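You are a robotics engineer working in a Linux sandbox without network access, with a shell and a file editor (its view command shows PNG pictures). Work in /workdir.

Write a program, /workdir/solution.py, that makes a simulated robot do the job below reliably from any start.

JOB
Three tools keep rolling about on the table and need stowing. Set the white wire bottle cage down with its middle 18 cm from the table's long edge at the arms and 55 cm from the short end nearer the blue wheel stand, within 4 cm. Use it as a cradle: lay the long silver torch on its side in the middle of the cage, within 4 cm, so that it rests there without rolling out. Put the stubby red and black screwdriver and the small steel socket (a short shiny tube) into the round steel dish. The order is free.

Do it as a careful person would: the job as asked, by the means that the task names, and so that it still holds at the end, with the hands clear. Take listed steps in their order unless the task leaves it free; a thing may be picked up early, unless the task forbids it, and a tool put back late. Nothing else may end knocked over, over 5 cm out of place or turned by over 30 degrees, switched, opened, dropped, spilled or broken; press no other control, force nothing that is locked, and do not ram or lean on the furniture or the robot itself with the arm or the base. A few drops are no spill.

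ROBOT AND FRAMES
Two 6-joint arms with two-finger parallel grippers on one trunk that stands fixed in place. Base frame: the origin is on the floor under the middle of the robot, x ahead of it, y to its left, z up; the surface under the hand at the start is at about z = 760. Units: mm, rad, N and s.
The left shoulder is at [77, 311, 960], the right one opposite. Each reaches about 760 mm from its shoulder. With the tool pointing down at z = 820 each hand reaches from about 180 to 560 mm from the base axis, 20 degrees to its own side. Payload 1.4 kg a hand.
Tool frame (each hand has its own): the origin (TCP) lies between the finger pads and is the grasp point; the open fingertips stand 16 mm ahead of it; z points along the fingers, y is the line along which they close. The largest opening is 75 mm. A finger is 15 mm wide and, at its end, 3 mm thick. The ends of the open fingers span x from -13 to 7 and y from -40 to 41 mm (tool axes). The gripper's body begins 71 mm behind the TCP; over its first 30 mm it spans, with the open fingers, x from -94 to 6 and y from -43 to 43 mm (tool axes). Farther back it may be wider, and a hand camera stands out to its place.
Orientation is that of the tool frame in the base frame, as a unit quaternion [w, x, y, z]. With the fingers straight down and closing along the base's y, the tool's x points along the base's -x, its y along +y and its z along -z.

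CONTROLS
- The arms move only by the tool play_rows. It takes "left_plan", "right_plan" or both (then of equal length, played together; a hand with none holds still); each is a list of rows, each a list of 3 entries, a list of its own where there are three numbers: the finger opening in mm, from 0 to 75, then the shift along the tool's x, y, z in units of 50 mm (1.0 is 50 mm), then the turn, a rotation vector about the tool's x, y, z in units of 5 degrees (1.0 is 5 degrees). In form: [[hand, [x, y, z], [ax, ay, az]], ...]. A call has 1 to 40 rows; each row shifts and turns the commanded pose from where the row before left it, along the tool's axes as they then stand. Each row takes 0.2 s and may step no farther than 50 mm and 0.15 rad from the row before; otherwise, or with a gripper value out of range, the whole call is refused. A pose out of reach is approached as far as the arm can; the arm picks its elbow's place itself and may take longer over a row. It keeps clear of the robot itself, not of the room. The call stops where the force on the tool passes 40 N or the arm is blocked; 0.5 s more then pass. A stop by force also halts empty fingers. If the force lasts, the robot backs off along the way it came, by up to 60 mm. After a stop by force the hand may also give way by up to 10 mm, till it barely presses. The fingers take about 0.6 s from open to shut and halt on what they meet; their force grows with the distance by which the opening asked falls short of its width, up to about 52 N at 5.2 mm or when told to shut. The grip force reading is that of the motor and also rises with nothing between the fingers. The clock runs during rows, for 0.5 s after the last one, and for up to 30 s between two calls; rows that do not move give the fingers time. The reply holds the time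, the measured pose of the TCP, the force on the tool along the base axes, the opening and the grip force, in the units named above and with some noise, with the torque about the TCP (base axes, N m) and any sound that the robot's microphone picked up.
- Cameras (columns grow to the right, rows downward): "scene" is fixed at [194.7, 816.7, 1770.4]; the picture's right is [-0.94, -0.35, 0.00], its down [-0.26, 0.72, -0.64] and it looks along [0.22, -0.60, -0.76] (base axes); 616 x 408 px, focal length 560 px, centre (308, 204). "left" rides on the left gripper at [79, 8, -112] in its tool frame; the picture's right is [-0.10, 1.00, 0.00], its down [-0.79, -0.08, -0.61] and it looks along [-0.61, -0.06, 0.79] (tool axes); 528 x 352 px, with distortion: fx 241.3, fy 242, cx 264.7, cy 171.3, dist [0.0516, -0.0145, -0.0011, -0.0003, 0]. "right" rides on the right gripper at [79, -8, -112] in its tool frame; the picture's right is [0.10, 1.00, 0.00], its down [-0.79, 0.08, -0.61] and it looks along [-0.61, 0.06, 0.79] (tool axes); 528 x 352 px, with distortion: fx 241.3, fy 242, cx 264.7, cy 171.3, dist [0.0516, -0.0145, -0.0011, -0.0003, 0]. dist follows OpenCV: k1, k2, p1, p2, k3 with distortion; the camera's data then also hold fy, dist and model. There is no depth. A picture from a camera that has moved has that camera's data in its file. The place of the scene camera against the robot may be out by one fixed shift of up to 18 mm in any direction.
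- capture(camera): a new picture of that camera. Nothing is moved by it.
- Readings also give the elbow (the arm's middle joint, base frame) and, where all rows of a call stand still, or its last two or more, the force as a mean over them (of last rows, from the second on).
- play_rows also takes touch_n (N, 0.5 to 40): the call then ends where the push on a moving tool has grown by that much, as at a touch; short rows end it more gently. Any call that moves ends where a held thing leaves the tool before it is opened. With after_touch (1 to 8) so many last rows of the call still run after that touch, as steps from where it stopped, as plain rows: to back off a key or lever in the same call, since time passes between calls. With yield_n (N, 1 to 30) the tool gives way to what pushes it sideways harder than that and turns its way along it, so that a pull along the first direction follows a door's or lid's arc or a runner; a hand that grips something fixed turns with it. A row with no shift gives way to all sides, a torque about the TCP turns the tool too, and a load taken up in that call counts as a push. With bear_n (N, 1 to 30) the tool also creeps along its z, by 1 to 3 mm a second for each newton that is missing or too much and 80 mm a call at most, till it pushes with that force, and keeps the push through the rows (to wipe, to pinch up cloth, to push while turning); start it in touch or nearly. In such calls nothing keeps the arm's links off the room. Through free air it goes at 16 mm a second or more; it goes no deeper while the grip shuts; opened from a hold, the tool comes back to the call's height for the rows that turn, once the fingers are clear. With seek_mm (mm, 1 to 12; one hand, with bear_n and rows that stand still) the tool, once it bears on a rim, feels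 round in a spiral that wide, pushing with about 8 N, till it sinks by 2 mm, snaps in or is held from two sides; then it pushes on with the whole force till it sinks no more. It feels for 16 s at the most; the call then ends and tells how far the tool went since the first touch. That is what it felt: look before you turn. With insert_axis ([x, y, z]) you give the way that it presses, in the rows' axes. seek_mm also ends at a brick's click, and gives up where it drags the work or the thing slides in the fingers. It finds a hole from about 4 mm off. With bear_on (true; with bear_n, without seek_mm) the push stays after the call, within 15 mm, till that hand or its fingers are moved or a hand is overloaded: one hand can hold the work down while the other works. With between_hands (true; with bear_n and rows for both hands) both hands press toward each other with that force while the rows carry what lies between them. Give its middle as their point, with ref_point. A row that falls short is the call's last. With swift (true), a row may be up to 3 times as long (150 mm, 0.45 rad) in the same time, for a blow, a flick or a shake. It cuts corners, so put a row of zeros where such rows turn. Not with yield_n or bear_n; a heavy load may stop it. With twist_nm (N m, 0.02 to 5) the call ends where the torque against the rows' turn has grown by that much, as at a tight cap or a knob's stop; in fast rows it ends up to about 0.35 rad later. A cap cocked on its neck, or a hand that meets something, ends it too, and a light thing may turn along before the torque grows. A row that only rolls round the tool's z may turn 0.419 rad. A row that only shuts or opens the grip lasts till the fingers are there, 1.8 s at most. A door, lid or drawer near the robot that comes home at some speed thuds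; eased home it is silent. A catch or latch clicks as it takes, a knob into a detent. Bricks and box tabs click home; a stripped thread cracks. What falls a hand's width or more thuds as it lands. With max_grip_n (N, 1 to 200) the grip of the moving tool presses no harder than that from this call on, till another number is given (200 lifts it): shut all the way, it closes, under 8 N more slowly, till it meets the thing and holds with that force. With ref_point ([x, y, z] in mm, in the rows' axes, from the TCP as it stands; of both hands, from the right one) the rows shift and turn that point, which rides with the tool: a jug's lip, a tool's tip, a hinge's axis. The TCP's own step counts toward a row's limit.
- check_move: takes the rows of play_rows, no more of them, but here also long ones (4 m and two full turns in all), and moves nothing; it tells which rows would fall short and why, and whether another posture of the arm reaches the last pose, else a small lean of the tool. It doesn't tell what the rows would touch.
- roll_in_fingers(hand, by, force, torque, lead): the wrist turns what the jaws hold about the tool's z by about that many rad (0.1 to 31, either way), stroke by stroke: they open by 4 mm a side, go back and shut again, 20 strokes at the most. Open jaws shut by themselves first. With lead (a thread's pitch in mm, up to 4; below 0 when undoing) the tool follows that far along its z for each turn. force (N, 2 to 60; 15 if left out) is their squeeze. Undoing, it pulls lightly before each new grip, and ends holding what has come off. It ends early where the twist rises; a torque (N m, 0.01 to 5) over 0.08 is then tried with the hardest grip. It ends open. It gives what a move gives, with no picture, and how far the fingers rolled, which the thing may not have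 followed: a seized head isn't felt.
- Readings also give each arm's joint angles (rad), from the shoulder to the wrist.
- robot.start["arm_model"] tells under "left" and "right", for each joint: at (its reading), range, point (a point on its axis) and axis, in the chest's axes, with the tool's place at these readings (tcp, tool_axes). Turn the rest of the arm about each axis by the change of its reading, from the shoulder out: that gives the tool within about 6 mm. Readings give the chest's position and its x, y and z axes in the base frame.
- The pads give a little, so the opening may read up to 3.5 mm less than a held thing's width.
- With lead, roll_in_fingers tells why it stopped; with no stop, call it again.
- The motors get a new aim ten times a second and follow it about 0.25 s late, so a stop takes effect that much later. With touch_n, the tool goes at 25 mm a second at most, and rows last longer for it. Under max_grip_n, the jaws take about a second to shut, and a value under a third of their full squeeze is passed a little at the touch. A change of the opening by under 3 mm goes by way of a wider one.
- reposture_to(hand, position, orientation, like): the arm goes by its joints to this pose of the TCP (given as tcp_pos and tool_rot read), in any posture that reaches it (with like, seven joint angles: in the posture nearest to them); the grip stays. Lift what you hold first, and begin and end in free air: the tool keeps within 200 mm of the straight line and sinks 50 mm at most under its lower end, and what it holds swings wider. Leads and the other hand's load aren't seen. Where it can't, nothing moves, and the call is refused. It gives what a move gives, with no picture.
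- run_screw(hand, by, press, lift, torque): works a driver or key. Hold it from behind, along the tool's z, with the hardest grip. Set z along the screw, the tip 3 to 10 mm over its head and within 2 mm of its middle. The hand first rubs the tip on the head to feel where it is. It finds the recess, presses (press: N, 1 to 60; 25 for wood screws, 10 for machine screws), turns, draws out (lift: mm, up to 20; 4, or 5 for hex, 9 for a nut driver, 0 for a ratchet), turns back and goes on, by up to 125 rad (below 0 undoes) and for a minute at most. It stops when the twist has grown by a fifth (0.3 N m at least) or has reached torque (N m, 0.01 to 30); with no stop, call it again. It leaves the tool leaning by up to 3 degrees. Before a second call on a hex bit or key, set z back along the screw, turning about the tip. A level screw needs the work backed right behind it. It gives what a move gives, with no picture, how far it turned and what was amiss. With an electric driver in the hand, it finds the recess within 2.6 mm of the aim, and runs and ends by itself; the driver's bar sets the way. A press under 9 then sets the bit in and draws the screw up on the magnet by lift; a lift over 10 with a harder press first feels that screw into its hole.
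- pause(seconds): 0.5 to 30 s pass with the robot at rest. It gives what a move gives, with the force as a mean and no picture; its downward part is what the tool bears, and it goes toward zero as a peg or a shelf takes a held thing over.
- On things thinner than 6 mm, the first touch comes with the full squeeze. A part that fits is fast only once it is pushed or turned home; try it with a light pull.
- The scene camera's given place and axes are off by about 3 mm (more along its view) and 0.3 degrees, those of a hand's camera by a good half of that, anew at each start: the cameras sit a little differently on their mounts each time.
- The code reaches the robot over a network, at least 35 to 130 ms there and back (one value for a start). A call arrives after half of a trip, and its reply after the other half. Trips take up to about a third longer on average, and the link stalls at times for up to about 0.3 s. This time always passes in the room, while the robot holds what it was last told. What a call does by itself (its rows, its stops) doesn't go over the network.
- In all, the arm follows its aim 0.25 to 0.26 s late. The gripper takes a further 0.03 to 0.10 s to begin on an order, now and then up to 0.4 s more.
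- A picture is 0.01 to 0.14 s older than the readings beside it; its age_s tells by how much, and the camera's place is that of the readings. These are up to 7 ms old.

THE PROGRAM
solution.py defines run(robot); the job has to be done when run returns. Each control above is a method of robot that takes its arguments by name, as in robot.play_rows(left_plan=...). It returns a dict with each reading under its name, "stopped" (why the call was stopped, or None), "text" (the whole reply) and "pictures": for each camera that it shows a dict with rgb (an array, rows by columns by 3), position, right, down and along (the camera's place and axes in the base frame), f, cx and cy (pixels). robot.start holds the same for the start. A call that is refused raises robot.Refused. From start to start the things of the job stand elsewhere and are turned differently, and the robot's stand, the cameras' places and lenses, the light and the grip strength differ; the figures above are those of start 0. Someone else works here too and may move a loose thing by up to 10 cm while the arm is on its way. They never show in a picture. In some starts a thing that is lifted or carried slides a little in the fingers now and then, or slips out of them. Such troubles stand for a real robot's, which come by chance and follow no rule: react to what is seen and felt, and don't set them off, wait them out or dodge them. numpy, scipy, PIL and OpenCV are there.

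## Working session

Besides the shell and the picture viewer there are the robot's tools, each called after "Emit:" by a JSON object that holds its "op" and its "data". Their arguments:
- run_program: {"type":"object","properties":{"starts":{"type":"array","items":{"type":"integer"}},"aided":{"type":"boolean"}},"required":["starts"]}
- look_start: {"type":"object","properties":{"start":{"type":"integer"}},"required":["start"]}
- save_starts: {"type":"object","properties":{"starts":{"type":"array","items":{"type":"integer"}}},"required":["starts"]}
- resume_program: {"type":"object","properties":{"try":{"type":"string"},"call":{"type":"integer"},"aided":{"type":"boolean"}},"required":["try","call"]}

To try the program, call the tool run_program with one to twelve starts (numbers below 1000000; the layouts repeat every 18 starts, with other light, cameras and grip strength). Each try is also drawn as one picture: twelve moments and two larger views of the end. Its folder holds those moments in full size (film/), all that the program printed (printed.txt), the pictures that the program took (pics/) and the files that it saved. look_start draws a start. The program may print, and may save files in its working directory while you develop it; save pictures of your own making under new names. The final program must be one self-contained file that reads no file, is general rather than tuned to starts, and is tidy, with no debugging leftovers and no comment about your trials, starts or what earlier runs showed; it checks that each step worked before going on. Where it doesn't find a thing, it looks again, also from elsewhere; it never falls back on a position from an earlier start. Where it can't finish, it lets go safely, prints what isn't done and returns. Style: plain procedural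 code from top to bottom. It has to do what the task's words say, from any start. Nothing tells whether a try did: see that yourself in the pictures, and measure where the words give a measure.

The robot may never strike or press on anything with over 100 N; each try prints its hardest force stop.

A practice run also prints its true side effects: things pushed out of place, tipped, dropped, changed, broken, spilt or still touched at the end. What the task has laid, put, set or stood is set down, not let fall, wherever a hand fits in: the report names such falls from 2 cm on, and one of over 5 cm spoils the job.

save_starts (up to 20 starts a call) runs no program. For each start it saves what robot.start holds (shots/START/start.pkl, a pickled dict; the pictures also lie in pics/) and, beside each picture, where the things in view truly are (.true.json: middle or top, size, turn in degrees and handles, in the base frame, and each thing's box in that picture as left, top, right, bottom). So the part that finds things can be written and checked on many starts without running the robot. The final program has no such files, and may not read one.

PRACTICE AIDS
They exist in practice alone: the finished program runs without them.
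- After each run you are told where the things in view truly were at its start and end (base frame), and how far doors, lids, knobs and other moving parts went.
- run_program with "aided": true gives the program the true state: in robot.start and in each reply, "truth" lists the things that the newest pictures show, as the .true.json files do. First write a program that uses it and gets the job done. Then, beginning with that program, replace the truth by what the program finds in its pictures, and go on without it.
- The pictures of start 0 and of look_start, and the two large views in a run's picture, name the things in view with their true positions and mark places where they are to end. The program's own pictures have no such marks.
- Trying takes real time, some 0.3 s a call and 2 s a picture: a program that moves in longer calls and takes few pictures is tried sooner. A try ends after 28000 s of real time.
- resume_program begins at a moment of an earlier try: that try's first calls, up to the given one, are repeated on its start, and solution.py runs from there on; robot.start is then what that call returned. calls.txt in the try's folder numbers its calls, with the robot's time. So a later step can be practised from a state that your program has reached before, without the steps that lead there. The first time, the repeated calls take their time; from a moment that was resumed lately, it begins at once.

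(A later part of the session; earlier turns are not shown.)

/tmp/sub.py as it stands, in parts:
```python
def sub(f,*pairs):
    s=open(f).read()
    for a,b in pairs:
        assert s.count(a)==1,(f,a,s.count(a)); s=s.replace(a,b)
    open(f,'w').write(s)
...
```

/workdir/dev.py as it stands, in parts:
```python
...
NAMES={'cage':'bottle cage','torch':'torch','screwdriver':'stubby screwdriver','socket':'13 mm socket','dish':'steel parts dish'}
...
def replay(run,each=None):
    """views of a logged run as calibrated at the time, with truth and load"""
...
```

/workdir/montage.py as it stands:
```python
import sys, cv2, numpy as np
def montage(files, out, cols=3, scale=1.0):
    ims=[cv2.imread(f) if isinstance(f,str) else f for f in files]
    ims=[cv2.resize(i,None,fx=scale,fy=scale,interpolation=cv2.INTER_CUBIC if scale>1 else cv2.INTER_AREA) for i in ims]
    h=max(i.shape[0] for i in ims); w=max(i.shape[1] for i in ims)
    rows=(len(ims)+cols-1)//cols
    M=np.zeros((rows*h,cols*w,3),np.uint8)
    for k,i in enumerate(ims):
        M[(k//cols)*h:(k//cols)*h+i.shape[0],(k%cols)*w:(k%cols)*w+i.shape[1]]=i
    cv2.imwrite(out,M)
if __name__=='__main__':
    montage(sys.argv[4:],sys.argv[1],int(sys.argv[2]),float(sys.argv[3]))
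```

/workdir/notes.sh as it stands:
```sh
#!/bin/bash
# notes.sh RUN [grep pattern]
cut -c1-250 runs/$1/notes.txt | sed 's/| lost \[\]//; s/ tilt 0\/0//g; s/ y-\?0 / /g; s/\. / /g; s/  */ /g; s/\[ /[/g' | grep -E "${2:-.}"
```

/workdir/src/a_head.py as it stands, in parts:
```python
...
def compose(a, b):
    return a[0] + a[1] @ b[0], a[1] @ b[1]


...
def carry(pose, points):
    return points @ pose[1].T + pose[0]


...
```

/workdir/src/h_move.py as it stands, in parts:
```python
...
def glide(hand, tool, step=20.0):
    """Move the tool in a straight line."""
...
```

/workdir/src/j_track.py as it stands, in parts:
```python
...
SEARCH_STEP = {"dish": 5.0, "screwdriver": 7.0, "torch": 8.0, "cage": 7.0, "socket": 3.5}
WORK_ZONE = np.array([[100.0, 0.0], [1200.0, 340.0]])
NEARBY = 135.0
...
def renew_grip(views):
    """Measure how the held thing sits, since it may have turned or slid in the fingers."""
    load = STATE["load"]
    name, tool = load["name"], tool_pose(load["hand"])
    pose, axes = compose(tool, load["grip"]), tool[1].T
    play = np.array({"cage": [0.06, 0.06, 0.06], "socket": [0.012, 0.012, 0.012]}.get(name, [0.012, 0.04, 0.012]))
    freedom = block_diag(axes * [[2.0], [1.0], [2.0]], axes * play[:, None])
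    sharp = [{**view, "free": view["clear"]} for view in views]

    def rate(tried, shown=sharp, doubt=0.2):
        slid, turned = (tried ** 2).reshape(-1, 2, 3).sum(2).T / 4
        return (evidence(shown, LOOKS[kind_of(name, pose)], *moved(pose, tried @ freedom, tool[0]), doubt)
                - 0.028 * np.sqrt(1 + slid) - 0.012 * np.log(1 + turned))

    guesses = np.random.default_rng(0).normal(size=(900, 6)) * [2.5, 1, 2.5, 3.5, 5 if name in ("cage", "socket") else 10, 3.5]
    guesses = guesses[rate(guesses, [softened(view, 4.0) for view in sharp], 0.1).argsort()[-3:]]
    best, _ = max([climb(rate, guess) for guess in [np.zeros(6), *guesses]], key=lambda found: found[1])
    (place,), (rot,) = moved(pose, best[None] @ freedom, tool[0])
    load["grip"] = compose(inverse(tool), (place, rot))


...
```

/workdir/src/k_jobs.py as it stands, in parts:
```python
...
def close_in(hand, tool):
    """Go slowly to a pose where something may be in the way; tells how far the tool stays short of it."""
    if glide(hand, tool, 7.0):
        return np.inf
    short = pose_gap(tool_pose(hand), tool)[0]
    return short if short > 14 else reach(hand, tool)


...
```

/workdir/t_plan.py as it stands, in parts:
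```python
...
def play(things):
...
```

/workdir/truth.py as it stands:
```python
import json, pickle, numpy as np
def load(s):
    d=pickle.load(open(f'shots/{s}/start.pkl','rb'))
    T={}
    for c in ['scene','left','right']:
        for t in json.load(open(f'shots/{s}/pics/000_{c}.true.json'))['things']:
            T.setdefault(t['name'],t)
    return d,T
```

```bash
cd /workdir; for r in 131 133; do ./notes.sh 024_start$r 'PICK socket|MISHAP|MOVED|STOP|grip socket|PLACE' | cut -c1-200 | head -32; echo; done
```

```text
34 t=82 PICK socket right at [7 -0 -1.] lean (10, 0) cost 1.1 open 48.0 SPARE 
52 t=108 grip socket tcp moved [-1 -0 0.] rot [-0 -0 0.] e[0 2 -1] tilt 0/2 gap 15.8
119 t=237 PLACE [423 -156 795.] lean (0, 0) open 53.0 
124 t=249 see right+scene 4s | dish 0.67 e[-1 1 0] | torc 0.49 e[1 0 -2] y-1 tilt 3/0 | cage 0.33 e[1 -3 0] | sock 0.44 e[-1 1 1] y91 tilt 90/90 MOVED 17 [257 -190 769.] | lost ['screwdriver']
125 t=249 PLACE [424 -158 794.] lean (1, 0) open 53.0 
144 t=269 PICK socket right at [2 0 10.] lean (10, 0) cost 0.3 open 48.0 
162 t=293 grip socket tcp moved [-1 -0 -0.] rot [0 -1 1.] e[1 2 0] y89 tilt 89/90 gap 18.0
164 t=293 PLACE [377 -137 793.] lean (9, 0) open 48.0 
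168 t=300 grip socket tcp moved [15 -1 -13.] rot [-1 -1 -2.] e[16 2 14] y91 tilt 89/90 gap 18.0
170 t=300 MISHAP no way to set the socket down
171 t=300 MISHAP no way to set the socket down
172 t=300 MISHAP no way to set the socket down
207 t=360 PLACE [475 17 818.] lean (30, -4) open 24.0 
213 t=364 PLACE [573 83 818.] lean (31, -5) open 35.0 
220 t=384 PLACE [574 84 820.] lean (30, -7) open 35.0 
263 t=423 PLACE [536 117 792.] lean (2, 0) open 74.0 
269 t=428 PLACE [537 117 792.] lean (2, 0) open 74.0 

22 t=66 PICK socket right at [7 -0 0.] lean (0, 0) cost 0.0 open 48.0 SPARE 
43 t=97 grip socket tcp moved [1 -0 1.] rot [-3 1 -1.] e[1 3 -1] tilt 3/0 gap 17.9
106 t=193 see right+scene 9s | dish 0.65 e[-2 3 0] | torc 0.43 e[0 0 -2] y1 tilt 3/0 | cage 0.34 e[1 -2 0] | sock 0.44 e[-2 2 0] y86 tilt 90/90 MOVED 16 [234 -191 769.] | lost ['screwdriver']
107 t=193 PLACE [426 -109 808.] lean (9, -8) open 64.0 
113 t=205 PLACE [427 -112 813.] lean (7, 0) open 64.0 
130 t=222 PICK socket right at [-2 0 10.] lean (10, 0) cost 0.3 open 48.0 
150 t=240 grip socket tcp moved [-3 0 -2.] rot [3 4 -3.] e[1 3 0] y92 tilt 85/90 gap 18.0
152 t=240 PLACE [371 -122 793.] lean (14, 0) open 48.0 
156 t=248 grip socket tcp moved [-6 1 -12.] rot [1 -1 1.] e[6 0 14] y90 tilt 88/94 gap 18.0
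158 t=248 MISHAP no way to set the socket down
159 t=248 MISHAP no way to set the socket down
160 t=248 MISHAP no way to set the socket down
197 t=304 PLACE [515 85 819.] lean (51, -5) open 35.0 
203 t=311 PLACE [515 85 819.] lean (53, -8) open 35.0 
238 t=350 PLACE [555 114 790.] lean (9, -9) open 74.0 
244 t=356 PLACE [555 114 789.] lean (9, -9) open 74.0 
```

```bash
cd /workdir && ./notes.sh 024_start132 | grep -B12 -A8 MISHAP | cut -c1-220
```

```text
63 t=133 see right 1s | scre 0.72 e[0 1 -2] y1 tilt 6/0 | cage 0.34 e[-2 -1 0] | sock 0.49 e[1 0 1] y90 tilt 90/90 
65 t=133 see scene 2s | dish 0.62 e[-1 -1 0] | scre 0.70 e[0 1 -2] y1 tilt 6/0 | torc 0.48 e[-2 -2 -2] y2 tilt 3/0 | cage 0.38 e[-2 -1 0] | sock 0.46 e[0 0 1] y91 tilt 90/90 
70 t=151 see left 1s | scre 0.72 e[0 1 -2] y1 tilt 6/0 | sock 0.47 e[1 0 1] y91 tilt 90/90 
72 t=151 see scene 2s | dish 0.63 e[-2 -1 0] | scre 0.71 e[0 1 -2] y1 tilt 6/0 | torc 0.47 e[-2 -2 -2] y2 tilt 3/0 | cage 0.36 e[-2 -1 0] | sock 0.45 e[0 0 1] y92 tilt 90/90 
75 t=158 see left 1s | sock 0.49 e[0 -1 1] y91 tilt 90/90 
77 t=158 see scene 2s | dish 0.64 e[-2 -1 0] | scre 0.71 e[0 1 -2] y1 tilt 6/0 | torc 0.46 e[-2 -2 -2] y2 tilt 3/0 | cage 0.35 e[-2 -1 0] | sock 0.46 e[-1 -1 1] y91 tilt 90/90 
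81 t=175 see right 1s | dish 0.61 | scre 0.64 e[0 1 -2] y1 tilt 6/0 | sock 0.40 e[0 0 1] y91 tilt 90/90 
83 t=175 see scene 2s | dish 0.63 | scre 0.67 e[0 1 -2] y1 tilt 6/0 | torc 0.47 e[-2 -2 -2] y2 tilt 3/0 | cage 0.38 e[-2 -1 0] | sock 0.41 e[0 0 1] y92 tilt 90/90 
84 t=175 PICK screwdriver left at [-29 -0 4.] lean (30, 0) cost 0.7 open 64.0 
88 t=195 see left 2s | dish 0.64 e[-2 0 0] | scre 0.69 e[0 -1 -2] tilt 6/0 | lost ['socket']
95 t=201 see left 1s | dish 0.62 e[-2 0 0] | scre 0.67 e[0 -2 -2] tilt 6/0 | lost ['socket']
99 t=206 close_in short inf [-0.5 1.3 2.8] F [1.1, 1.9, 2.3]
100 t=206 MISHAP a finger met something on the way to the screwdriver
106 t=210 see left 1s | dish 0.63 e[-2 0 0] | scre 0.71 e[0 -2 -2] tilt 6/0 | lost ['socket']
110 t=223 see right 3s | dish 0.66 e[-1 0 0] | sock 0.55 e[1 0 1] y89 tilt 90/90 MOVED 14 [285 -39 769.] 
111 t=223 PICK socket left at [0 -0 10.] lean (0, 0) cost 0.1 open 48.0 
115 t=237 see left 1s | sock 0.55 e[1 0 1] y90 tilt 90/90 
122 t=242 see left 1s | sock 0.54 e[0 0 1] y90 tilt 90/90 
133 t=252 close_in short 2.9 [-1.5 2.5 0.1] F [0.3, 1.0, -0.8]
139 t=256 grip socket tcp moved [-2 -0 0.] rot [-0 -0 -0.] e[0 0 1] y89 tilt 90/90 gap 18.1
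140 t=256 see left+scene 2s | dish 0.64 e[-1 0 0] | scre 0.70 e[0 -1 -2] tilt 6/0 | torc 0.47 e[-2 -2 -2] y2 tilt 3/0 | cage 0.36 e[-2 -1 0] | lost ['socket']
```

```bash
cd /workdir && python - <<'E'
import pickle
L=pickle.load(open('runs/024_start132/log.pkl','rb'))
for i in range(95,100):
    e=L[i]
    if e[0]=='play_rows': print(i,len(list(e[1].values())[0]),e[2]['text'][:520].replace('\n',' | '),e[2]['left_joint angles'],'\n')
E
cat t_grip.py; grep -n "def moved" -A8 src/i_see.py; grep -n "def climb" -A22 src/i_see.py
```

```text
96 1 t: 203.3 | left_tcp_pos: [225.8, 188.6, 810.6] | left_tool_rot: [0.188, 0.711, 0.647, -0.201] | left_contact_force: [2.3, 0.4, -0.1] | left_wrist_torque: [0.03, 0.04, 0.01] | left_finger_gap: 64.2 | left_gripper_force: 0.1 | left_joint angles: [0.344, -0.133, 0.0, 2.704, 0.41, 1.033, -1.278] | left_elbow: [47.4, 306.4, 1222.6] | right_tcp_pos: [295.1, -457.2, 1013.5] | right_tool_rot: [0.09, 0.301, 0.949, -0.026] | right_contact_force: [-2.5, 2.8, -1.9] | right_wrist_torque: [-0.01, -0.03, 0.04] | right_finger_gap: 75.1 | right_gripper_force: [0.344, -0.133, 0.0, 2.704, 0.41, 1.033, -1.278] 

97 1 t: 204.1 | left_tcp_pos: [226.6, 187.3, 812.3] | left_tool_rot: [0.19, 0.712, 0.646, -0.198] | left_contact_force: [-0.8, -0.2, -3.5] | left_wrist_torque: [-0.01, -0.02, 0.01] | left_finger_gap: 64.2 | left_gripper_force: 0.0 | left_joint angles: [0.354, -0.141, 0.0, 2.702, 0.408, 1.04, -1.267] | left_elbow: [46.3, 304.1, 1221.9] | right_tcp_pos: [295.1, -456.9, 1013.1] | right_tool_rot: [0.09, 0.301, 0.949, -0.026] | right_contact_force: [-2.4, 1.2, -2.3] | right_wrist_torque: [0.01, -0.03, 0.02] | right_finger_gap: 75.1 | right_gripper_forc [0.354, -0.141, 0.0, 2.702, 0.408, 1.04, -1.267] 

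98 5 t: 205.7 | left_tcp_pos: [224.3, 172.1, 787.8] | left_tool_rot: [0.191, 0.713, 0.645, -0.201] | left_contact_force: [1.1, 1.9, 2.3] | left_wrist_torque: [-0.04, 0.02, -0.02] | left_finger_gap: 64.2 | left_gripper_force: 0.1 | left_joint angles: [0.433, -0.023, 0.0, 2.749, 0.201, 1.049, -1.18] | left_elbow: [73.8, 293.0, 1223.1] | left hand out of reach, approached as far as the arm can: row 5 (row 5: the arm would meet the robot's body; short by 4.0 mm and 0.0 rad) | right_tcp_pos: [295.2, -456.9, 1013.2] | right_tool_rot: [0.09, 0.301, [0.433, -0.023, 0.0, 2.749, 0.201, 1.049, -1.18] 

"""t_grip.py name variants: in-hand fits from the planned grip (and from spoilt ones), against truth"""
from t_det import *
def load_grips(name):
    for x in pickle.load(open(f'feat/grip_{name}.pkl','rb')):
        for v in x['views']:
            v['rgb']=cv2.imdecode(v['rgb'],1); v['free'],v['clear']=[np.unpackbits(v[k])[:np.prod(v['shape'])].reshape(v['shape']).astype(np.float32) for k in ('free','clear')]
            STATE['table']=v['table']; add_cues(v)
        yield x
def evidence(views,look,places,turns,c,ws):
    weight=look[:,13:].clip(0).sum(1); total=0
    for view,k in zip(views,(1,ws)):
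        value,_,seen=read_probes(view,look,places,turns); total=total+k*((value-c*weight)*seen).sum(1)/weight.sum()
    return total
def opt(rate,pose,freedom,pivot,prior,start=None):
    chance,size=np.random.default_rng(0),len(freedom); middle,spread=np.zeros(size) if start is None else start,np.eye(size)
    for _ in range(3+2*size):
        tried=middle+np.vstack([np.zeros(size),chance.normal(size=(20*size,size))])@spread
        fits=rate(*moved(pose,tried@freedom,pivot))-prior(tried); best=np.argsort(-fits)[:4*size]; middle=tried[best[0]]
        spread=np.linalg.cholesky(0.7*np.cov(tried[best].T)+0.12*spread.T@spread).T
    return fits[best[0]],middle
def new(x,grip,c=.25,ws=1.,st=.003,ry=.04,wide=1,lr=.012,n=900):
    name,tool=x['name'],x['tool']; pose,axes=compose(tool,grip),tool[1].T; look=LOOKS[kind_of(name,pose)]
    play=np.array({"cage":[0.06,0.06,0.06],"socket":[0.012,0.012,0.012]}.get(name,[0.012,ry,0.012])); views=[{**v,'free':v['clear']} for v in x['views']]
    freedom=np.block([[axes*[[2.0],[1.0],[2.0]],np.zeros((3,3))],[np.zeros((3,3)),axes*play[:,None]]])
    prior=lambda t:st*8*(np.sqrt(1+(t[:,:3]**2).sum(1)/4)-1)+lr*np.log(1+(t[:,3:]**2).sum(1)/4)
    starts=[None]
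    if wide:
        T=np.random.default_rng(0).normal(size=(n,6))*[2.5,1,2.5,3.5,5 if name in('cage','socket') else 10,3.5]; soft=[softened(v,4.0) for v in views]
        starts+=list(T[np.argsort(evidence(soft,look,*moved(pose,T@freedom,tool[0]),c/2,ws)-prior(T))[-3:]])
    f,m=max([opt(lambda p,t:evidence(views,look,p,t,c,ws),pose,freedom,tool[0],prior,s) for s in starts],key=lambda r:r[0])
    p,t=moved(pose,m[None]@freedom,tool[0]); return compose(inverse(tool),(p[0],t[0]))
def old(x,grip):
    G=renew_grip.__globals__; G['tool_pose']=lambda h:x['tool']; STATE['load']=dict(name=x['name'],hand=x['hand'],grip=grip); renew_grip(x['views']); return STATE['load']['grip']
def none(x,grip): return grip
if __name__=='__main__':
    name=sys.argv[1]; VAR=sys.argv[2].split(';'); R={v:[] for v in VAR}; ids=[]; rng=np.random.default_rng(1); E0=[]
    for x in load_grips(name):
        a=rng.uniform(0,2*np.pi); bad=compose((7*np.array([np.cos(a),0,np.sin(a)]),turn(Y,rng.choice([-1,0,1])*0.15*(name!='socket'))),x['grip']); ids.append(x['id']); E0.append(x['e'])
        for v in VAR:
            f=eval(v if v in('old','none') else 'lambda x,g:new(x,g,%s)'%v); row=[]
            for g in (x['grip'],bad):
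                r=f(x,g); row.append(np.r_[(np.array(x['truth']['centre'])-carry(compose(x['tool'],r),{'cage':34*Z}.get(name,0*Z)))@x['tool'][1],np.degrees(rotvec(r[1]@x['grip'][1].T)[1])])
            R[v].append(row)
    bias=np.median(E0,0)*(name!='cage')
    for v in VAR:
        E=np.array(R[v]); d=np.linalg.norm(E[...,:3]-bias,axis=2)
        print('%-32s'%v,*['| med %.1f p90 %.1f top %s rot90 %.0f'%(np.median(d[:,k]),np.percentile(d[:,k],90),np.sort(d[:,k])[::-1][:3].round().astype(int),np.percentile(abs(E[:,k,3]),90)) for k in (0,1)],ids[d[:,0].argmax()],ids[d[:,1].argmax()])
165:def moved(pose, moves, pivot):
166-    """Poses shifted, and turned about a pivot, by rows of six numbers."""
167-    turns = Rotation.from_rotvec(moves[:, 3:]).as_matrix()
168-    return pivot + moves[:, :3] + turns @ (pose[0] - pivot), turns @ pose[1]
169-
170-
171-def climb(rate, middle):
172-    """The best rated row of numbers near this one, and its rate; a step of 1 is a usual one for each."""
173-    chance, size = np.random.default_rng(0), len(middle)
171:def climb(rate, middle):
172-    """The best rated row of numbers near this one, and its rate; a step of 1 is a usual one for each."""
173-    chance, size = np.random.default_rng(0), len(middle)
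174-    spread = np.eye(size)
175-    for _ in range(3 + 2 * size):
176-        tried = middle + np.vstack([np.zeros(size), chance.normal(size=(20 * size, size))]) @ spread
177-        rates = rate(tried)
178-        best = np.argsort(-rates)[:4 * size]
179-        middle = tried[best[0]]
180-        spread = np.linalg.cholesky(0.7 * np.cov(tried[best].T) + 0.12 * spread.T @ spread).T
181-    return middle, rates[best[0]]
182-
183-
184-def fit_at(view, name, pose):
185-    return np.ravel(fit(view, LOOKS[kind_of(name, pose)], pose[0][None], pose[1][None]))
186-
187-
188-def refine(view, name, pose, step, stiffness=0.0):
189-    """Slide a resting thing to where it fits best nearby; gives (fit, share in view, pose)."""
190-    look = LOOKS[kind_of(name, pose)]
191-    freedom = np.diag([step, step, 0, 0, 0, step / 50])[[0, 1] if is_round(name, pose) else [0, 1, 5]]
192-
193-    def rate(tried):
```

```bash
cd /workdir && ls feat | head -30; grep -l "grip_" *.py; cat $(grep -l "feat/grip_" *.py | grep -v t_grip.py | head -1)
```

```text
f1.pkl
f2.pkl
g.pkl
g1.pkl
g2.pkl
grip_cage.pkl
grip_screwdriver.pkl
grip_socket.pkl
grip_torch.pkl
w_cage.pkl
w_dish.pkl
w_lying socket.pkl
w_screwdriver.pkl
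w_socket.pkl
w_torch.pkl
mkgrip.py
t_grip.py
from t_det import *
import os
D=[]
for f in sorted(glob.glob('data/*_*.pkl')):
    n=f[5:-4]
    if n<'012': continue
    V=pickle.load(open(f,'rb')); grip=None
    for i,w in enumerate(V):
        if not w['load']: grip=None; continue
        grip=grip or w['load']['grip']; name=w['load']['name']
        if w['camera']=='scene' or i+1==len(V) or V[i+1]['camera']!='scene' or not V[i+1]['load']: continue
        T={**V[i+1]['truth'],**w['truth']}
        if NAMES[name] not in T: continue
        t=T[NAMES[name]]; c=carry(compose(w['tool'],grip),{'cage':34*Z}.get(name,0*Z))
        D.append(dict(id=f'{n}:{i}',name=name,grip=grip,tool=w['tool'],truth=t,hand=w['camera'],views=[{k:v[k] for k in ('rgb','pose','matrix','dist','shape','free','clear','camera','table')} for v in V[i:i+2]],e=(np.array(t['centre'])-c)@w['tool'][1]))
for name in ('torch','screwdriver','socket','cage'):
    d=[x for x in D if x['name']==name]
    for x in d:
        for v in x['views']: v['rgb']=cv2.imencode('.png',v['rgb'])[1]; v['free'],v['clear']=[np.packbits(v[k]>0) for k in ('free','clear')]
    pickle.dump(d,open(f'feat/grip_{name}.pkl','wb')); E=np.array([x['e'] for x in d]); print(name,len(d),'true - planned, tool axes: median',np.median(E,0),'sd',E.std(0))
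    print('   ',[(x['id'],x['e'].round().tolist()) for x in d if np.linalg.norm(x['e']-np.median(E,0))>6])
```

```bash
cd /workdir && export OMP_NUM_THREADS=1 && cat > mkgrip2.py <<'E'
"""append held-socket views of the given runs to feat/grip_socket2.pkl"""
from dev import *
import os
D=[]
for run in sys.argv[2:]:
    V=replay(run); grip=None
    for i,w in enumerate(V):
        if not w['load']: grip=None; continue
        grip=grip or w['load']['grip']; name=w['load']['name']
        if name!='socket' or w['camera']=='scene' or i+1==len(V) or V[i+1]['camera']!='scene' or not V[i+1]['load']: continue
        T={**V[i+1]['truth'],**w['truth']}
        if NAMES[name] not in T: continue
        t=T[NAMES[name]]; c=carry(compose(w['tool'],grip),0*Z)
        x=dict(id=w['tag'],name=name,grip=grip,tool=w['tool'],truth=t,hand=w['camera'],views=[{k:v[k] for k in ('rgb','pose','matrix','dist','shape','free','clear','camera','table')} for v in V[i:i+2]],e=(np.array(t['centre'])-c)@w['tool'][1])
        for v in x['views']: v['rgb']=cv2.imencode('.png',v['rgb'])[1]; v['free'],v['clear']=[np.packbits(v[k]>0) for k in ('free','clear')]
        D.append(x); print(x['id'],x['e'].round(),flush=True)
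pickle.dump(D,open(sys.argv[1],'wb'))
E
(timeout 560 python mkgrip2.py /tmp/a.pkl 024_start131 024_start132 & timeout 560 python mkgrip2.py /tmp/b.pkl 024_start133 024_start134; wait)
python - <<'E'
import pickle,numpy as np
D=pickle.load(open('/workdir/feat/grip_socket.pkl','rb')); E=np.array([x['e'] for x in D]); print(len(D),np.median(E,0),E.std(0),np.sort(np.linalg.norm(E-np.median(E,0),axis=1))[::-1][:8].round())
pickle.dump(D+pickle.load(open('/tmp/a.pkl','rb'))+pickle.load(open('/tmp/b.pkl','rb')),open('/workdir/feat/grip_socket2.pkl','wb'))
E
```

```text
024_start133:41 [ 2. -1. -0.]
024_start133:148 [ 0. -1. -2.]
024_start133:154 [-3. -1.  0.]
024_start131:50 [ 1. -2. -3.]
024_start131:160 [-1. -2. -0.]
024_start131:166 [ 1. -2.  1.]
024_start134:39 [-2. -2. -0.]
024_start134:145 [ 1.  1. -1.]
024_start134:151 [ 1. -0. -0.]
024_start132:39 [-0. -1. -1.]
024_start132:137 [-2.  0.  1.]
024_start132:143 [-3. -1.  1.]
62 [ 0.61211778  0.07984467 -0.29409228] [1.96975267 1.04498303 2.3512029 ] [9. 9. 8. 8. 6. 5. 4. 4.]
```

```bash
cd /workdir && export OMP_NUM_THREADS=1 && sed -i 's/def new(x,grip,c=.25,ws=1.,st=.003,ry=.04,wide=1,lr=.012,n=900)/def new(x,grip,c=.2,ws=1.,st=.0035,ry=.04,wide=1,lr=.012,n=900,sc=(2.,1.,2.))/; s/axes\*\[\[2.0\],\[1.0\],\[2.0\]\]/axes*np.array(sc)[:,None]/; s/(name!=.socket.))),x/(name[:6]!="socket"))),x/' t_grip.py && (timeout 560 python t_grip.py socket2 "none;c=.2;sc=(1.4,.7,1.4)" & timeout 560 python t_grip.py socket2 "sc=(1,.5,1);sc=(.7,.5,1.)"; wait)
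```

```text
none                             | med 2.2 p90 3.9 top [9 9 8] rot90 0 | med 7.2 p90 9.3 top [15 13 11] rot90 0 019_start103:19 019_start103:17
c=.2                             | med 2.1 p90 4.9 top [20  8  6] rot90 1 | med 3.8 p90 7.4 top [10  9  9] rot90 1 024_start131:166 014_start8:16
sc=(1.4,.7,1.4)                  | med 1.9 p90 3.9 top [5 5 5] rot90 1 | med 4.3 p90 7.6 top [11 10  9] rot90 1 014_start11:16 018_start21:19
sc=(1,.5,1)                      | med 1.9 p90 3.3 top [6 5 4] rot90 1 | med 4.6 p90 7.7 top [12 11 10] rot90 1 018_start21:17 018_start21:19
sc=(.7,.5,1.)                    | med 1.9 p90 3.2 top [5 5 4] rot90 1 | med 5.6 p90 8.5 top [12 11 10] rot90 1 018_start21:17 018_start21:19
```

```bash
cd /workdir && python - <<'E'
from sub import *
sub('src/j_track.py',
('''    play = np.array({"cage": [0.06, 0.06, 0.06], "socket": [0.012, 0.012, 0.012]}.get(name, [0.012, 0.04, 0.012]))
    freedom = block_diag(axes * [[2.0], [1.0], [2.0]], axes * play[:, None])
''','''    freedom = np.diag(SLIDES_AND_TURNS[name]) @ block_diag(axes, axes)
'''),
('''WORK_ZONE =''','''SLIDES_AND_TURNS = {"cage": [2, 1, 2, 0.06, 0.06, 0.06], "socket": [1, 0.5, 1, 0.012, 0.012, 0.012],
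                    "torch": [2, 1, 2, 0.012, 0.04, 0.012], "screwdriver": [2, 1, 2, 0.012, 0.04, 0.012]}
WORK_ZONE ='''))
sub('src/k_jobs.py',
('''    if glide(hand, tool, 7.0):
        return np.inf
''','''    if glide(hand, tool, 7.0) not in (None, "out of reach"):
        return np.inf
'''))
E
./build.sh devsrc/log.py; cat src/i_see.py | sed -n 1,164p
```

```text
1951 solution.py


# ---------------------------------------------------------------- what a picture shows

def local_mean(image, weight, sigma):
    """Weighted mean round each pixel; where the weight is wanting it tends to the mean of the whole."""
    def spread(layer):
        small = blur(cv2.resize(layer, None, fx=0.25, fy=0.25, interpolation=cv2.INTER_AREA), sigma / 4)
        return cv2.resize(small + 0.05 * small.mean(), layer.shape[::-1])
    return spread(image * weight) / (spread(weight) + 1e-9)


def mean_by_level(image, weight, level):
    """Weighted mean over the pixels of like brightness, since overexposed wood loses its colour."""
    sums, counts = [blur(np.bincount(level.ravel(), w.ravel(), 256), 2).ravel() for w in (image * weight, weight)]
    return ((sums + 3 * sums.sum() / counts.sum()) / (counts + 3))[level].astype(np.float32)


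def add_cues(view):
    """How grey, red and black each pixel is against the wood round it, and the direction of edges."""
    smooth = blur(view["rgb"].astype(np.float32), 0.7)
    colour, level = np.log(smooth + 15), smooth.mean(2).astype(int)
    light, warm, red = colour.mean(2), colour[..., 0] - colour[..., 2], colour[..., 0] - colour[..., 1]
    rows, columns = view["shape"]
    spots = on_table(view["pose"], rays(view, np.mgrid[0:columns:4, 0:rows:4].T))
    table = (inside_table(spots) > 3) & (np.linalg.norm(spots - view["pose"][0][:2], axis=1) < 1500)
    table = view["free"] * cv2.resize(table.reshape(-1, (columns + 3) // 4).astype(np.float32), (columns, rows)) + 1e-6
    wood = table * (light > np.percentile(light[table > table.max() / 2], 80) - 0.7)
    cool = np.median(warm[wood > wood.max() / 2]) - warm
    wood *= np.exp(-(cool / 0.05) ** 2 * (smooth[..., 0] < 252))
    for _ in range(2):
        cool = mean_by_level(warm, wood, level) - warm
        cool -= local_mean(cool, wood, 40)
        dark = local_mean(light, wood, 30) - light
        wood = table * np.exp(-(cool / 0.04) ** 2 - (dark / 0.35) ** 2)
    grey = np.maximum(cool / 0.12, (-dark - 0.06) / 0.1 * (smooth.min(2) > 240))
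    black = (dark - 0.4) / 0.6
    red = (red - local_mean(red, wood, 60) - 0.15) / 0.3 * (colour[..., 1] - colour[..., 2] < 0.35)
    both = np.dstack([light, 2.5 * warm])
    gx, gy = cv2.Scharr(both, -1, 1, 0) / 32, cv2.Scharr(both, -1, 0, 1) / 32
    xx, xy, yy = [blur(layer.sum(2), 0.6) for layer in (gx * gx, gx * gy, gy * gy)]
    strength = xx + yy + 6 * local_mean(np.minimum(xx + yy, 0.03 ** 2), wood, 30) + 0.01 ** 2
    view["edge"] = np.dstack([xx - yy, 2 * xy]) / strength[..., None]
    view["paint"] = np.dstack([grey, black, red, blur((xx + yy) / strength, 1.0)]).clip(0, 1).astype(np.float32)


# ---------------------------------------------------------------- how the things look
#
# A look is a table of probes. Each has a point, a direction, an offset across that direction as the
# camera sees it, two normals of which one must face the camera, and weights for an edge running in
# that direction and for grey, black, red and edges of any kind.

EDGE, GREY, BLACK, RED, BUSY = np.eye(5)


def probes(points, directions, weights, offset=0.0, normals=(0 * Z, 0 * Z)):
    count = len(points)
    columns = [points, directions, np.reshape(offset, (-1, 1)), *normals, np.array(weights) / count]
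    return np.hstack([np.broadcast_to(column, (count, np.shape(column)[-1])) for column in columns])


def band(name, start, end, weights, across, beyond=0.0):
    """Probes on both sides of a stretch of a round thing, at a share of its radius."""
    along = np.linspace(start, end, int((end - start) / 7) + 2)
    radius = np.interp(along, *PROFILE[name].T) * across + beyond
    return probes(np.outer(np.tile(along, 2), X), X, weights, np.r_[radius, -radius])


def coat(name, start, end, weights):
    """Probes on the side of a stretch of a round thing that faces the camera."""
    along, out = np.linspace(start, end, int((end - start) / 8) + 2), np.roll(circle(1.0, 8), 1, axis=1)
    points = np.vstack([x * X + 0.8 * np.interp(x, *PROFILE[name].T) * out for x in along])
    return probes(points, X, 2 * weights, 0.0, (np.tile(out, (len(along), 1)),) * 2)


def ring(along, radius, weights, slope=0.0, count=16):
    """Probes round a round thing; slope tells how far the surface beside them faces an end, from -1 to 1."""
    out = np.roll(circle(1.0, count), 1, axis=1)
    return probes(along * X + radius * out, np.cross(X, out), weights, 0.0, (out, slope * X + (1 - abs(slope)) * out))


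def cage_look():
    points, directions = cage_wires(7.0)
    high = np.interp(points[:, 2], [6, 20], [0.4, 1.2])[:, None]
    beside = -0.4 * GREY - 0.35 * (EDGE + BLACK)
    return [probes(points, directions, high * weights, offset) for weights, offset in (
        (GREY - 0.5 * BLACK, 0.0), (0.6 * EDGE, WIRE), (0.6 * EDGE, -WIRE), (beside, 7.5), (beside, -7.5))]


def dish_look():
    out = circle(1.0, 48)
    inner_wall = (DISH_RIM_RADIUS - DISH_FLOOR_RADIUS) * Z - (DISH_RIM - DISH_FLOOR) * out
    return [probes(DISH_RIM_RADIUS * out + DISH_RIM * Z, np.cross(Z, out), 1.3 * EDGE),
            probes(DISH_FLOOR_RADIUS * out + DISH_FLOOR * Z, np.cross(Z, out), 0.7 * EDGE, 0.0, (inner_wall,) * 2)]


def torch_look():
    switch = np.array([[x, y, 15.0] for x in (4, 7.5, 11) for y in (3, 6)])
    switch_ends = np.array([[x, y, 15.0] for x in (-1, 17) for y in (2, 4.5, 7)])
    return [band("torch", -78, 22, 0.85 * EDGE, 1.0), band("torch", 28, 79, 0.1 * EDGE, 1.0),
            ring(-81, 14.0, 0.3 * EDGE, -1), ring(81.5, 21.5, 0.85 * EDGE, 1), probes(switch, X, 0.2 * BLACK),
            probes(switch_ends, Y, 0.2 * EDGE), *[ring(x, 22.0, 0.07 * EDGE) for x in (53, 59, 65.5)],
            band("torch", 30, 76, 0.4 * GREY - 0.1 * BLACK, 0.3), band("torch", 42, 76, -0.15 * GREY - 0.25 * BLACK, 0.8),
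            band("torch", -74, -10, 0.25 * GREY - 0.1 * EDGE, 0.3), band("torch", -74, -10, -0.2 * BLACK, 0.7),
            band("torch", -74, 78, -0.75 * GREY, 1.0, 4.0)]


def screwdriver_look():
    return [band("screwdriver", -36, 4, 0.45 * EDGE, 1.0), band("screwdriver", 12, 44, 0.3 * EDGE, 1.0),
            ring(-37, 17.0, 0.85 * EDGE), ring(-5, 12.5, 0.45 * EDGE), ring(6.5, 12.0, 0.45 * EDGE, 1),
            ring(-44, 9.0, 0.2 * RED, -0.6), coat("screwdriver", -43, -39, 0.35 * RED),
            coat("screwdriver", -2, 4, 0.55 * RED), coat("screwdriver", -31, -12, 0.25 * BLACK - 0.55 * RED),
            band("screwdriver", 14, 30, 0.15 * BUSY, 0.0)]


def lying_socket_look():
    return [band("socket", -11, 11, 0.4 * EDGE, 1.0), ring(14, 9.0, 0.45 * EDGE, 1), ring(-14, 9.0, 0.45 * EDGE, -1),
            band("socket", -10, 10, 0.35 * GREY - 0.55 * BLACK + 0.2 * BUSY, 0.3),
            band("socket", -10, 10, -0.4 * GREY - 0.35 * BLACK, 0.7), band("socket", -16, 16, -0.35 * BUSY, 1.0, 16.0),
            probes(np.array([[x, y, 0] for x in (-24, 24) for y in (-8, 0, 8)]), Y, -0.2 * GREY)]


def socket_look():
    out = np.roll(circle(1.0, 16), 1, axis=1)
    return [ring(14, 9.0, 0.35 * EDGE, 1, 20), ring(14, 6.8, 0.35 * EDGE, 1, 20), ring(-14, 9.0, 0.8 * EDGE, -1),
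            band("socket", -11, 11, 0.4 * EDGE, 1.0), band("socket", 13, 14, 0.1 * GREY + 0.15 * BLACK, 0.5),
            band("socket", -10, -3, 0.1 * GREY - 0.3 * BLACK, 0.4), probes(17 * out + 10 * X, np.cross(X, out), -0.2 * BUSY)]


LOOKS = {name: np.vstack(parts).astype(np.float32) for name, parts in (
    ("dish", dish_look()), ("screwdriver", screwdriver_look()), ("torch", torch_look()),
    ("cage", cage_look()), ("socket", socket_look()), ("lying socket", lying_socket_look()))}


def kind_of(name, pose):
    return "lying socket" if name == "socket" and not stands_upright(pose) else name


def read_probes(view, look, places, turns):
    """For many poses, each probe's value, how fully it faces the camera and how much of that is unhidden."""
    eye = np.einsum("nj,njk->nk", view["pose"][0] - places, turns).astype(np.float32)
    to_camera = (turns.transpose(0, 2, 1) @ view["pose"][1]).astype(np.float32)
    sight = look[:, 0:3] - eye[:, None]
    across = np.cross(look[:, 3:6], sight)
    length, distance = [np.sqrt(np.einsum("nmk,nmk->nm", v, v)) + 1e-6 for v in (across, sight)]
    across /= length[..., None]
    pixels = pixels_of(view, (sight + look[:, 6:7] * across) @ to_camera)
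    nx, ny = np.moveaxis(across @ to_camera[..., :2], -1, 0)
    cosine, sine = np.moveaxis(sample(view["edge"], pixels), -1, 0)
    edge = (cosine * (nx * nx - ny * ny) + 2 * sine * nx * ny) / (nx * nx + ny * ny + 1e-6)
    value = edge * look[:, 13] + np.einsum("nmk,mk->nm", sample(view["paint"], pixels), look[:, 14:])
    facing = np.minimum(*[np.einsum("nmk,mk->nm", sight, look[:, k:k + 3]) for k in (7, 10)]) <= 0
    facing = facing * np.clip(2.5 * length / distance - 0.6, 0.02, 1)
    return value, facing, facing * sample(view["free"], pixels)


def fit(view, look, places, turns):
    """For many poses, how well a look fits the picture (about 1 at best), and what share of it is in view."""
    value, facing, seen = read_probes(view, look, places, turns)
    weight = look[:, 13:].clip(0).sum(1)
    share = seen @ weight / (facing @ weight)
    return (value * seen).sum(1) / (facing @ weight) / (0.75 * share + 0.25), share
```

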